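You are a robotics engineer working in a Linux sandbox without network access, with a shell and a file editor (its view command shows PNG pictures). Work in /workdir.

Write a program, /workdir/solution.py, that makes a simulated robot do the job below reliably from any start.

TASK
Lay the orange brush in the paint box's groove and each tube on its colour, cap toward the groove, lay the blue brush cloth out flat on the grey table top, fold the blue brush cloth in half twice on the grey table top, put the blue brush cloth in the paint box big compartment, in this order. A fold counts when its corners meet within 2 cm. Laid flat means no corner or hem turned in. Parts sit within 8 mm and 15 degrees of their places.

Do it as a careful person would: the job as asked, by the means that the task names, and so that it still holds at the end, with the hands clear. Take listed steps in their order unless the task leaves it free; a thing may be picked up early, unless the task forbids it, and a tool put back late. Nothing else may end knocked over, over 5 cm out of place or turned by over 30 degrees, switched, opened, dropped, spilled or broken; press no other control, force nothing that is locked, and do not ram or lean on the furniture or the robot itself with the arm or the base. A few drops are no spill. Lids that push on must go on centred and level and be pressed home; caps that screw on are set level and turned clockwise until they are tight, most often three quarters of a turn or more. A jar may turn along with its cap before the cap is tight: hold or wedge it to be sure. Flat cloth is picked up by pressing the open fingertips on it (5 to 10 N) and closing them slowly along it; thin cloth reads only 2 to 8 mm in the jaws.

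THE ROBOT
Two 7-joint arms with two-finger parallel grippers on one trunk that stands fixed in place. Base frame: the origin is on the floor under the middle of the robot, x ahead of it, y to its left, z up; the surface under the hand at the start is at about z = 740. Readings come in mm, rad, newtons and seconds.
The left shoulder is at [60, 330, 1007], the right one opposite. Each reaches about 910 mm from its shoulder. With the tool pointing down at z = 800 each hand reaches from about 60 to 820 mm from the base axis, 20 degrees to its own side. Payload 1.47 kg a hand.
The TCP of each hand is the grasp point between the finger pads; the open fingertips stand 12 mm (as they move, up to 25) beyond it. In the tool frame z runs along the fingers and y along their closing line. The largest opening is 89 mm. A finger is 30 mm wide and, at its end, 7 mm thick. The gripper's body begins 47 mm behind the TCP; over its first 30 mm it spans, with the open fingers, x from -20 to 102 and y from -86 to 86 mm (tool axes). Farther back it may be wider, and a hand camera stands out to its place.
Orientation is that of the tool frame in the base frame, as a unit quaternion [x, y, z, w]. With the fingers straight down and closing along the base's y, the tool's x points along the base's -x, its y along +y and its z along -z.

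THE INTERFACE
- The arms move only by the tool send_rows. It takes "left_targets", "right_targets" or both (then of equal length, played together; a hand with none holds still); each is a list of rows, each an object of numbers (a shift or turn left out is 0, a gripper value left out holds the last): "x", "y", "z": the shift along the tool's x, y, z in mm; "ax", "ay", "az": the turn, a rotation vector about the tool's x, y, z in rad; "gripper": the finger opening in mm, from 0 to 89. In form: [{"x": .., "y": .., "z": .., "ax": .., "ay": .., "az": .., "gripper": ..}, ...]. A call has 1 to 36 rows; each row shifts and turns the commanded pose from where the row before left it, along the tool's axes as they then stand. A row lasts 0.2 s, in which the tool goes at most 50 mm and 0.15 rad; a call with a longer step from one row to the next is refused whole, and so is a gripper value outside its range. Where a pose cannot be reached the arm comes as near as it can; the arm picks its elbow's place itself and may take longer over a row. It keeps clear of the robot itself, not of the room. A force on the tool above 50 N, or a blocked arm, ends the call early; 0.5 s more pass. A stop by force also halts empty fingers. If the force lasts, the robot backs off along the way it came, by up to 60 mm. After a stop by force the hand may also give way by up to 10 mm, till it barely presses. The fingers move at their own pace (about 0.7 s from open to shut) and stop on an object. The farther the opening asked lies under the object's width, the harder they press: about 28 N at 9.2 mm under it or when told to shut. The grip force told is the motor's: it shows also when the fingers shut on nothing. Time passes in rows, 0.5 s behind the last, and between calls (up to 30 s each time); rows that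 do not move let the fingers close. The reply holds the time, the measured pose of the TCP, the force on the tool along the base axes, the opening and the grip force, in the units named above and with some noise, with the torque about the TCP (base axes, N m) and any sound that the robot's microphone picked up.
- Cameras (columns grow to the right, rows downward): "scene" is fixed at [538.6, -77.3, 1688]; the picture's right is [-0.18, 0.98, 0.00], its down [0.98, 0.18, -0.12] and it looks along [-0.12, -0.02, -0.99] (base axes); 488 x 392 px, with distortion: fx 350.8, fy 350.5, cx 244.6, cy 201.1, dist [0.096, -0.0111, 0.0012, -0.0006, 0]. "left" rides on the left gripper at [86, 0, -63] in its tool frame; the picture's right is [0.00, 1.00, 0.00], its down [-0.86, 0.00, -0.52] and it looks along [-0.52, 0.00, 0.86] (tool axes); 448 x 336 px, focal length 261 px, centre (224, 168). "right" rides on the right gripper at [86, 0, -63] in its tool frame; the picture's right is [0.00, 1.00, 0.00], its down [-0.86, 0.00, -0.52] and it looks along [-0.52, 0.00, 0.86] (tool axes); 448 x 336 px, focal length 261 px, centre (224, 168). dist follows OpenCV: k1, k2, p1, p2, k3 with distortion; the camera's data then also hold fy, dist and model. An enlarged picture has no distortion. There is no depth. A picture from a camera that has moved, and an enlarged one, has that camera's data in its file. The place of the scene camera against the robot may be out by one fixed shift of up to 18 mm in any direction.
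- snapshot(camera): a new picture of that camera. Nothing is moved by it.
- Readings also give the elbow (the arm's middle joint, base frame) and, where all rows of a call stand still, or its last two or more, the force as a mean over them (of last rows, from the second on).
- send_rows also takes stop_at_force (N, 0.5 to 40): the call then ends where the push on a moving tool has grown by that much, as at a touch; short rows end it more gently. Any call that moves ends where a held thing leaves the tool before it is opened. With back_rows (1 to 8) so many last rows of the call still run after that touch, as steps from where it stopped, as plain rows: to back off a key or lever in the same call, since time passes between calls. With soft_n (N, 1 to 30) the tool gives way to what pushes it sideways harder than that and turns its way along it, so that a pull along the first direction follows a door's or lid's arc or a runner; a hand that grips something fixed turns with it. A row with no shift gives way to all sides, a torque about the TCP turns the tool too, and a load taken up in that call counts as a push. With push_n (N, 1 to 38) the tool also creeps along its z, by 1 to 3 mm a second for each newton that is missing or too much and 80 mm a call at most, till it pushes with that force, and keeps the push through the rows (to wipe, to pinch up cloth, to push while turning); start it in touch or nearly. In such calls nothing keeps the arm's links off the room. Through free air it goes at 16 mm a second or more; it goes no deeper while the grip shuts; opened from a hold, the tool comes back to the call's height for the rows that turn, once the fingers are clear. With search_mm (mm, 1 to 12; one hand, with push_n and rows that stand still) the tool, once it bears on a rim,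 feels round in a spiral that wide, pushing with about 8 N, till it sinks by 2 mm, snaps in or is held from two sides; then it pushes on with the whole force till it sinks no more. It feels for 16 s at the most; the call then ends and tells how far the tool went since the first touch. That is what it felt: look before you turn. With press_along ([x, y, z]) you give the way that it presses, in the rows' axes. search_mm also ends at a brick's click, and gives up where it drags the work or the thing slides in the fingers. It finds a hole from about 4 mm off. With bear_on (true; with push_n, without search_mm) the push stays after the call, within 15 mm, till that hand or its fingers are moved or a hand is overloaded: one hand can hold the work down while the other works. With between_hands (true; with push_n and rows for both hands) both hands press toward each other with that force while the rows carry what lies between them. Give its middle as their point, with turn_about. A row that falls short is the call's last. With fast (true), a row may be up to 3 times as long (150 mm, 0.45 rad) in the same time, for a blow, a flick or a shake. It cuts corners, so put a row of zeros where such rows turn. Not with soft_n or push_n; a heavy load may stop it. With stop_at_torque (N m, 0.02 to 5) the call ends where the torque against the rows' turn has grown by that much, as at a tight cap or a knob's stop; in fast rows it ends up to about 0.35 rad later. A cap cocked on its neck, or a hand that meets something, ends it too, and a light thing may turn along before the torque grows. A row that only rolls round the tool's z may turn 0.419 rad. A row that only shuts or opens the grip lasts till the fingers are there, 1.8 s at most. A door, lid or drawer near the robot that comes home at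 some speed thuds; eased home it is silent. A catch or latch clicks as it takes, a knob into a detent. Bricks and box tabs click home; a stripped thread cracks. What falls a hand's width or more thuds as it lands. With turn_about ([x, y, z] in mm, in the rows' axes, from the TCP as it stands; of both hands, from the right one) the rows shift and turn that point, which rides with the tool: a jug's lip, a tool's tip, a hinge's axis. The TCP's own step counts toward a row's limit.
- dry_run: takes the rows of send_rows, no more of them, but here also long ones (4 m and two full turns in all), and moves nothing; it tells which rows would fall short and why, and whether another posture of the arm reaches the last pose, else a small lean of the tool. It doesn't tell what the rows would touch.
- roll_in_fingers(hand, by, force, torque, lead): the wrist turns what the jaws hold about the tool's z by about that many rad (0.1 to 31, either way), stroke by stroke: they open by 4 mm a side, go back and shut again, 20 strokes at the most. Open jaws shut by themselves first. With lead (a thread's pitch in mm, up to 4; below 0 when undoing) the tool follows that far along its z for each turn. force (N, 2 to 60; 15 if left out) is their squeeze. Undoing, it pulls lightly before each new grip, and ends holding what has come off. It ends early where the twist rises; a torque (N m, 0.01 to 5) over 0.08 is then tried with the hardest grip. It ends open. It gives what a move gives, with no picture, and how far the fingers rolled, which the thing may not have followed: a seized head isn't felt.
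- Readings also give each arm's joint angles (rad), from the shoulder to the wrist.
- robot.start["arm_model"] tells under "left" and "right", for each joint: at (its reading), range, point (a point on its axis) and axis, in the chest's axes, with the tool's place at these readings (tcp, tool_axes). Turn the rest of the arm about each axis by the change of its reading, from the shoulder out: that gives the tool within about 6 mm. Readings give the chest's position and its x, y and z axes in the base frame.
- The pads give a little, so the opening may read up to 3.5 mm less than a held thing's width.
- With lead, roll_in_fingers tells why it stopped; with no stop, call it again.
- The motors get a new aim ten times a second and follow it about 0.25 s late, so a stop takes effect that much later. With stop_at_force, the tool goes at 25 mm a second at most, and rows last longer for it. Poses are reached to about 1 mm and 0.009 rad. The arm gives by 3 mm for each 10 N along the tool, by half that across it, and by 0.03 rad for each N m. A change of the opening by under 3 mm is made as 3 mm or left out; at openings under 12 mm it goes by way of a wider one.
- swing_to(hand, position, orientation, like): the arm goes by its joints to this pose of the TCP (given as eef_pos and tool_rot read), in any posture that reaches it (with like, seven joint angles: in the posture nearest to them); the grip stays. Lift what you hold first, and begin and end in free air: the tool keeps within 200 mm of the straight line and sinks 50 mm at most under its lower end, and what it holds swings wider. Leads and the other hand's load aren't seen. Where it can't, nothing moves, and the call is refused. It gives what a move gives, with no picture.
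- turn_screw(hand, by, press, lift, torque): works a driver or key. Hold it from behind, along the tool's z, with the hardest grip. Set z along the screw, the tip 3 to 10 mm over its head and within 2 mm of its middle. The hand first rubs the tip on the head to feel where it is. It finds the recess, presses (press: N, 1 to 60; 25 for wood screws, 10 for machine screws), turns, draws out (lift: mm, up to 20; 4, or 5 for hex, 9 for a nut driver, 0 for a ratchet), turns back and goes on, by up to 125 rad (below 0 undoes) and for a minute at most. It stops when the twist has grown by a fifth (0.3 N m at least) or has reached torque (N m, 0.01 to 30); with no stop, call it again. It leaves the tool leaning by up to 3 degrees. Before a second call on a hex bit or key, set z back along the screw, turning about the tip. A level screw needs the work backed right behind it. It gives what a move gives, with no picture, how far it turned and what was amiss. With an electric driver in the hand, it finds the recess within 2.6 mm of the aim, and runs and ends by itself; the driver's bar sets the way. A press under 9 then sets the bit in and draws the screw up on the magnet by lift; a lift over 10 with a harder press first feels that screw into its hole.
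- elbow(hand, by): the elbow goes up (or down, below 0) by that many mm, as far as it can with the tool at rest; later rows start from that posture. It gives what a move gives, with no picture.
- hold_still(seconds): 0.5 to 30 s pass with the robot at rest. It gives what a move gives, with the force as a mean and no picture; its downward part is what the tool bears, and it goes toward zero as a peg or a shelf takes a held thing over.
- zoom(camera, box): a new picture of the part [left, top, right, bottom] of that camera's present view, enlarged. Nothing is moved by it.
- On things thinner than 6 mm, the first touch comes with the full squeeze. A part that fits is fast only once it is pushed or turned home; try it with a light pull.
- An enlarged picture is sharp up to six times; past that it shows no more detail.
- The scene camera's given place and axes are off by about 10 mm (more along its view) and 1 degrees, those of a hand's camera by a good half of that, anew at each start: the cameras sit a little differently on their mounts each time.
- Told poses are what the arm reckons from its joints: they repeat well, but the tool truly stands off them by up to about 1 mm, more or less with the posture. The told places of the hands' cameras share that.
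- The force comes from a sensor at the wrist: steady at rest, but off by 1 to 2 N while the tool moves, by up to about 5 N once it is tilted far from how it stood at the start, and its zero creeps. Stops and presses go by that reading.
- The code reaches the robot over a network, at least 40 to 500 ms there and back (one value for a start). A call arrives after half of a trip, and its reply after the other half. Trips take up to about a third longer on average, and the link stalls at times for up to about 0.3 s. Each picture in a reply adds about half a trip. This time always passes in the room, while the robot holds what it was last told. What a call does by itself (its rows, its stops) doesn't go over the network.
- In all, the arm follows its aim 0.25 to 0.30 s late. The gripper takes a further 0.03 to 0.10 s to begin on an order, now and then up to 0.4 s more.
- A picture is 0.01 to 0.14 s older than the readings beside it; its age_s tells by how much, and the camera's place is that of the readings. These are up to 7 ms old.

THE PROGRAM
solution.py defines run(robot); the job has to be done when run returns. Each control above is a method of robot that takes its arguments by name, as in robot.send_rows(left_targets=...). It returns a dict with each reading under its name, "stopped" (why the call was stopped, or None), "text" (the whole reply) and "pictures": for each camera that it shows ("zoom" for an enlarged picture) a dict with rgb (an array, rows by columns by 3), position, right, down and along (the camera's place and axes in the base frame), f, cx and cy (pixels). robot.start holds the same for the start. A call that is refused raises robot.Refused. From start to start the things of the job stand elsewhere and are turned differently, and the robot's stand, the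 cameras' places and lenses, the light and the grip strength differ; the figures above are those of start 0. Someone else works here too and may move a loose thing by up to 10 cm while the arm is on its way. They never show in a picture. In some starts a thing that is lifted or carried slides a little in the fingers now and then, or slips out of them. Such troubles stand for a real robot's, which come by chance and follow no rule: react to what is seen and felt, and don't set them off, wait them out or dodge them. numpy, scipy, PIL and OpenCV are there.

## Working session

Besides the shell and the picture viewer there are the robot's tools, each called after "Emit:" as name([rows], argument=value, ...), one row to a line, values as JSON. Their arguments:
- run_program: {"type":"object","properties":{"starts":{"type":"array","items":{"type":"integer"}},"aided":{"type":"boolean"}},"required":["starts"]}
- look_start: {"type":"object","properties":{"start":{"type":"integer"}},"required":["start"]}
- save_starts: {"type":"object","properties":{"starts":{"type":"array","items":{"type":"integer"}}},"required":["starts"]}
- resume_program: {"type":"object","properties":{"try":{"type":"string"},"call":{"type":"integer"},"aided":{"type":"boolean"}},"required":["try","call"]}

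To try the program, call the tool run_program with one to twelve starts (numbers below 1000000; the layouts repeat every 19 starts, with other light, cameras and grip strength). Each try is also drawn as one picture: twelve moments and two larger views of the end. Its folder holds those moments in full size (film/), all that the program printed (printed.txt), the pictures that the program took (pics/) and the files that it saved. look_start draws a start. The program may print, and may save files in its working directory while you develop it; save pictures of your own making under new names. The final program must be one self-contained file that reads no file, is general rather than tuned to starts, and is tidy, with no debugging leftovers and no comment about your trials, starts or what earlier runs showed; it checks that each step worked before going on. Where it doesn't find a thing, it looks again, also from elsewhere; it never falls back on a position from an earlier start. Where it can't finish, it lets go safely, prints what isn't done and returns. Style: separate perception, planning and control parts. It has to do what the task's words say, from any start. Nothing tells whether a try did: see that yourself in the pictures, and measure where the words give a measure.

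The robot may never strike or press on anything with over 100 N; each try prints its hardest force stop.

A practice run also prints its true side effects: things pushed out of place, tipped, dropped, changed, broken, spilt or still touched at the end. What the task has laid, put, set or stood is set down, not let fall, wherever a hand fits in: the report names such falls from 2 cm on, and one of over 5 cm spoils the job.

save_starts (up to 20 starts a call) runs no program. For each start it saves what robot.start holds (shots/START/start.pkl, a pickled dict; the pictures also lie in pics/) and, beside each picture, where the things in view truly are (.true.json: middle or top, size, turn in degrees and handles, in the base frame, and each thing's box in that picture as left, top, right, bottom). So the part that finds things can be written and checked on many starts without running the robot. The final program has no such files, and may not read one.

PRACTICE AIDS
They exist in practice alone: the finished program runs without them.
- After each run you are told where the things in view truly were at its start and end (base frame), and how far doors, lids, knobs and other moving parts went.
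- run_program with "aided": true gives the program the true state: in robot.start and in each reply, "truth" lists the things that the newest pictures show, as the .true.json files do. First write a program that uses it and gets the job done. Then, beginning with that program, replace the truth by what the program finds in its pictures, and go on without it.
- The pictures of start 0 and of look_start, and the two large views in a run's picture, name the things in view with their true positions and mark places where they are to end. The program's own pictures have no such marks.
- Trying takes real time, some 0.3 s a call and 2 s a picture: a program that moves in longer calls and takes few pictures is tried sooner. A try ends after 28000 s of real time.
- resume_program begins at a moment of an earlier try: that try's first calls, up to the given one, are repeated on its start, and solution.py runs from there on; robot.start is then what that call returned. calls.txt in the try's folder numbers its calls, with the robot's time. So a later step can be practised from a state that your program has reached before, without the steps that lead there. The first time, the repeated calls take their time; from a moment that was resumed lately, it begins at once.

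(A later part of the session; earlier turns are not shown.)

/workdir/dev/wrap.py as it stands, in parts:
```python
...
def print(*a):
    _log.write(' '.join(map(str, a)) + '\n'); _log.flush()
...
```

View /workdir/v/a.png

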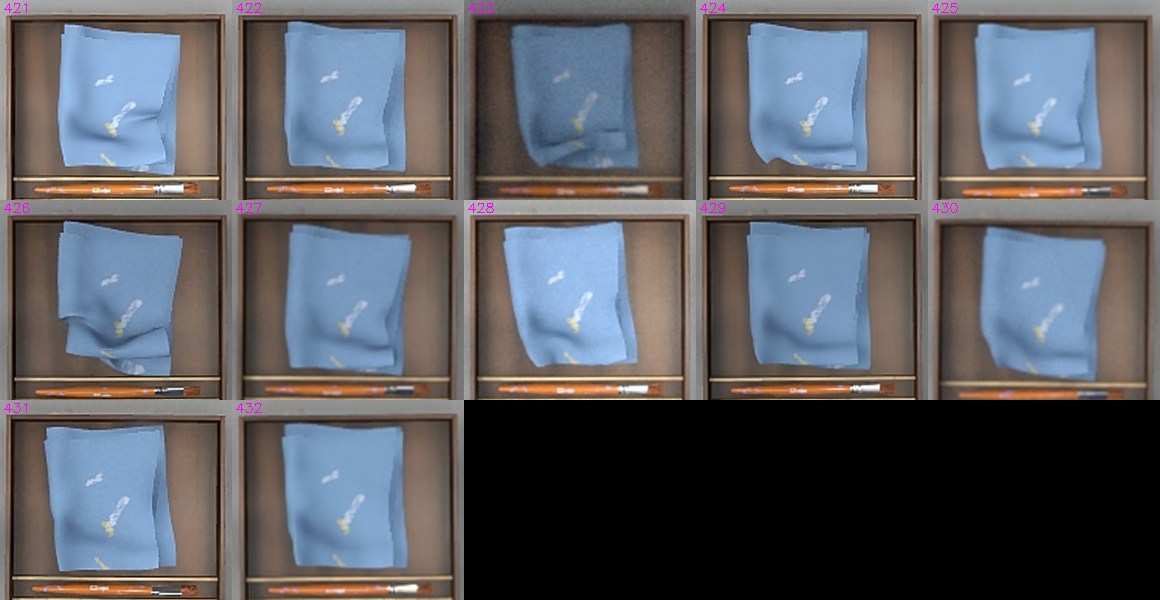

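```bash
cd /workdir && python - <<'E'
import numpy as np
# compartment top (x,y,turn), tubes white..black (x,y,turn), brush
R={421:((512,230,0),[(328,335,-3),(325,294,0),(325,250,-1),(324,207,0),(326,165,2),(325,125,4)],(398,229,0)),
422:((512,181,0),[(326,287,-4),(324,247,2),(324,204,2),(326,159,-1),(323,116,1),(328,77,4)],(399,179,0)),
423:((512,181,0),[(325,284,-6),(323,243,-4),(325,203,0),(323,159,0),(322,116,-1),(325,76,4)],(397,178,0)),
424:((512,180,0),[(326,284,-3),(324,244,0),(324,201,0),(322,158,0),(326,112,-1),(323,75,4)],(398,180,0)),
425:((512,181,0),[(327,287,-4),(324,248,0),(323,203,0),(326,161,0),(322,114,-1),(325,77,2)],(395,178,0)),
426:((512,230,0),[(324,335,-4),(324,294,1),(325,251,0),(325,208,0),(324,168,6),(325,124,5)],(395,229,0)),
427:((512,181,0),[(326,287,-5),(325,247,0),(327,203,-1),(322,160,0),(324,115,-2),(324,78,3)],(397,180,-1)),
428:((512,180,0),[(325,285,-5),(325,245,0),(323,201,0),(325,158,0),(324,114,0),(326,74,3)],(398,178,0)),
429:((512,180,0),[(325,284,-4),(323,244,1),(323,199,0),(325,157,0),(326,113,1),(325,73,4)],(398,178,1)),
430:((505,180,-.7),[(323,287,-4),(322,247,-1),(319,203,-1),(318,161,0),(321,115,-2),(320,76,4)],(391,182,0)),
431:((512,181,0),[(327,287,-4),(325,247,-1),(326,204,0),(325,161,-1),(324,120,4),(323,78,5)],(398,180,-1)),
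432:((512,179,0),[(325,286,1),(323,241,-1),(322,199,1),(325,156,0),(324,111,-1),(327,74,6)],(397,177,0))}
for k,(c,T,b) in R.items():
    a=np.radians(c[2]); M=np.array([[np.cos(a),-np.sin(a)],[np.sin(a),np.cos(a)]])
    G=[(-187,(2.5-i)*43.5) for i in range(6)]+[(-113,0)]
    e=[np.linalg.norm(np.array(c[:2])+M@g-p[:2]) for g,p in zip(G,T+[b])]
    print(k,round(max(e),1),'mm',max(abs(p[2]-c[2]) for p in T+[b]),'deg')
E
cmp solution.py runs/108_start421/solution.py && echo "same file as tried"
grep -nE "print\(|open\(|truth|pickle|trial|start [0-9]|TODO" solution.py; grep -c swing_to runs/108_start42[16]/calls.txt; tail -32 solution.py
```

```text
421 4.8 mm 4 deg
422 5.6 mm 4 deg
423 5.8 mm 6 deg
424 4.9 mm 4 deg
425 5.0 mm 4 deg
426 4.1 mm 6 deg
427 5.8 mm 5 deg
428 3.8 mm 5 deg
429 4.8 mm 4 deg
430 5.4 mm 4.7 deg
431 6.1 mm 5 deg
432 4.2 mm 6 deg
same file as tried
1681:            print(f"Stopped: {trouble}. Not done: {'; '.join(name for name, _ in steps[done:])}.")
1684:        print("Done.")
runs/108_start421/calls.txt:3
runs/108_start426/calls.txt:3
            self.handle_cloth(partial(carry_to_box, box=self.box))
            self.see_layout()
            if covers_box(self.see_cloth("left", self.box.to_base((COMPARTMENT_U, 0))), self.box):
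                break
        if not (self.cloth.lies_in(self.box) and self.cloth.measures(2, 35)):
            raise Unfinished("the cloth does not lie folded in the compartment")

    def check_parts(self):
        if self.misplaced(*TOLERANCE):
            self.stow_parts()


def run(robot):
    """Does the steps in their order. Whatever stops them, the hands let go and what is left undone is named."""
    job = Job(robot)
    steps = [("finding the paint box", job.survey),
             ("drawing the cloth off the box", job.uncover),
             ("laying the brush and the tubes in their places", job.stow_parts),
             ("laying the cloth flat", job.lay_flat),
             ("folding the cloth in half", partial(job.fold, first_fold, 1, (30, 0))),
             ("folding it in half again", partial(job.fold, second_fold, 2, (0, -70))),
             ("putting the cloth in the big compartment", job.put_in_box),
             ("making sure that the brush and the tubes are still in their places", job.check_parts)]
    for done, (_, step) in enumerate(steps):
        try:
            step()
        except Exception as trouble:
            print(f"Stopped: {trouble}. Not done: {'; '.join(name for name, _ in steps[done:])}.")
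            break
    else:
        print("Done.")
    job.arms.clear()
```

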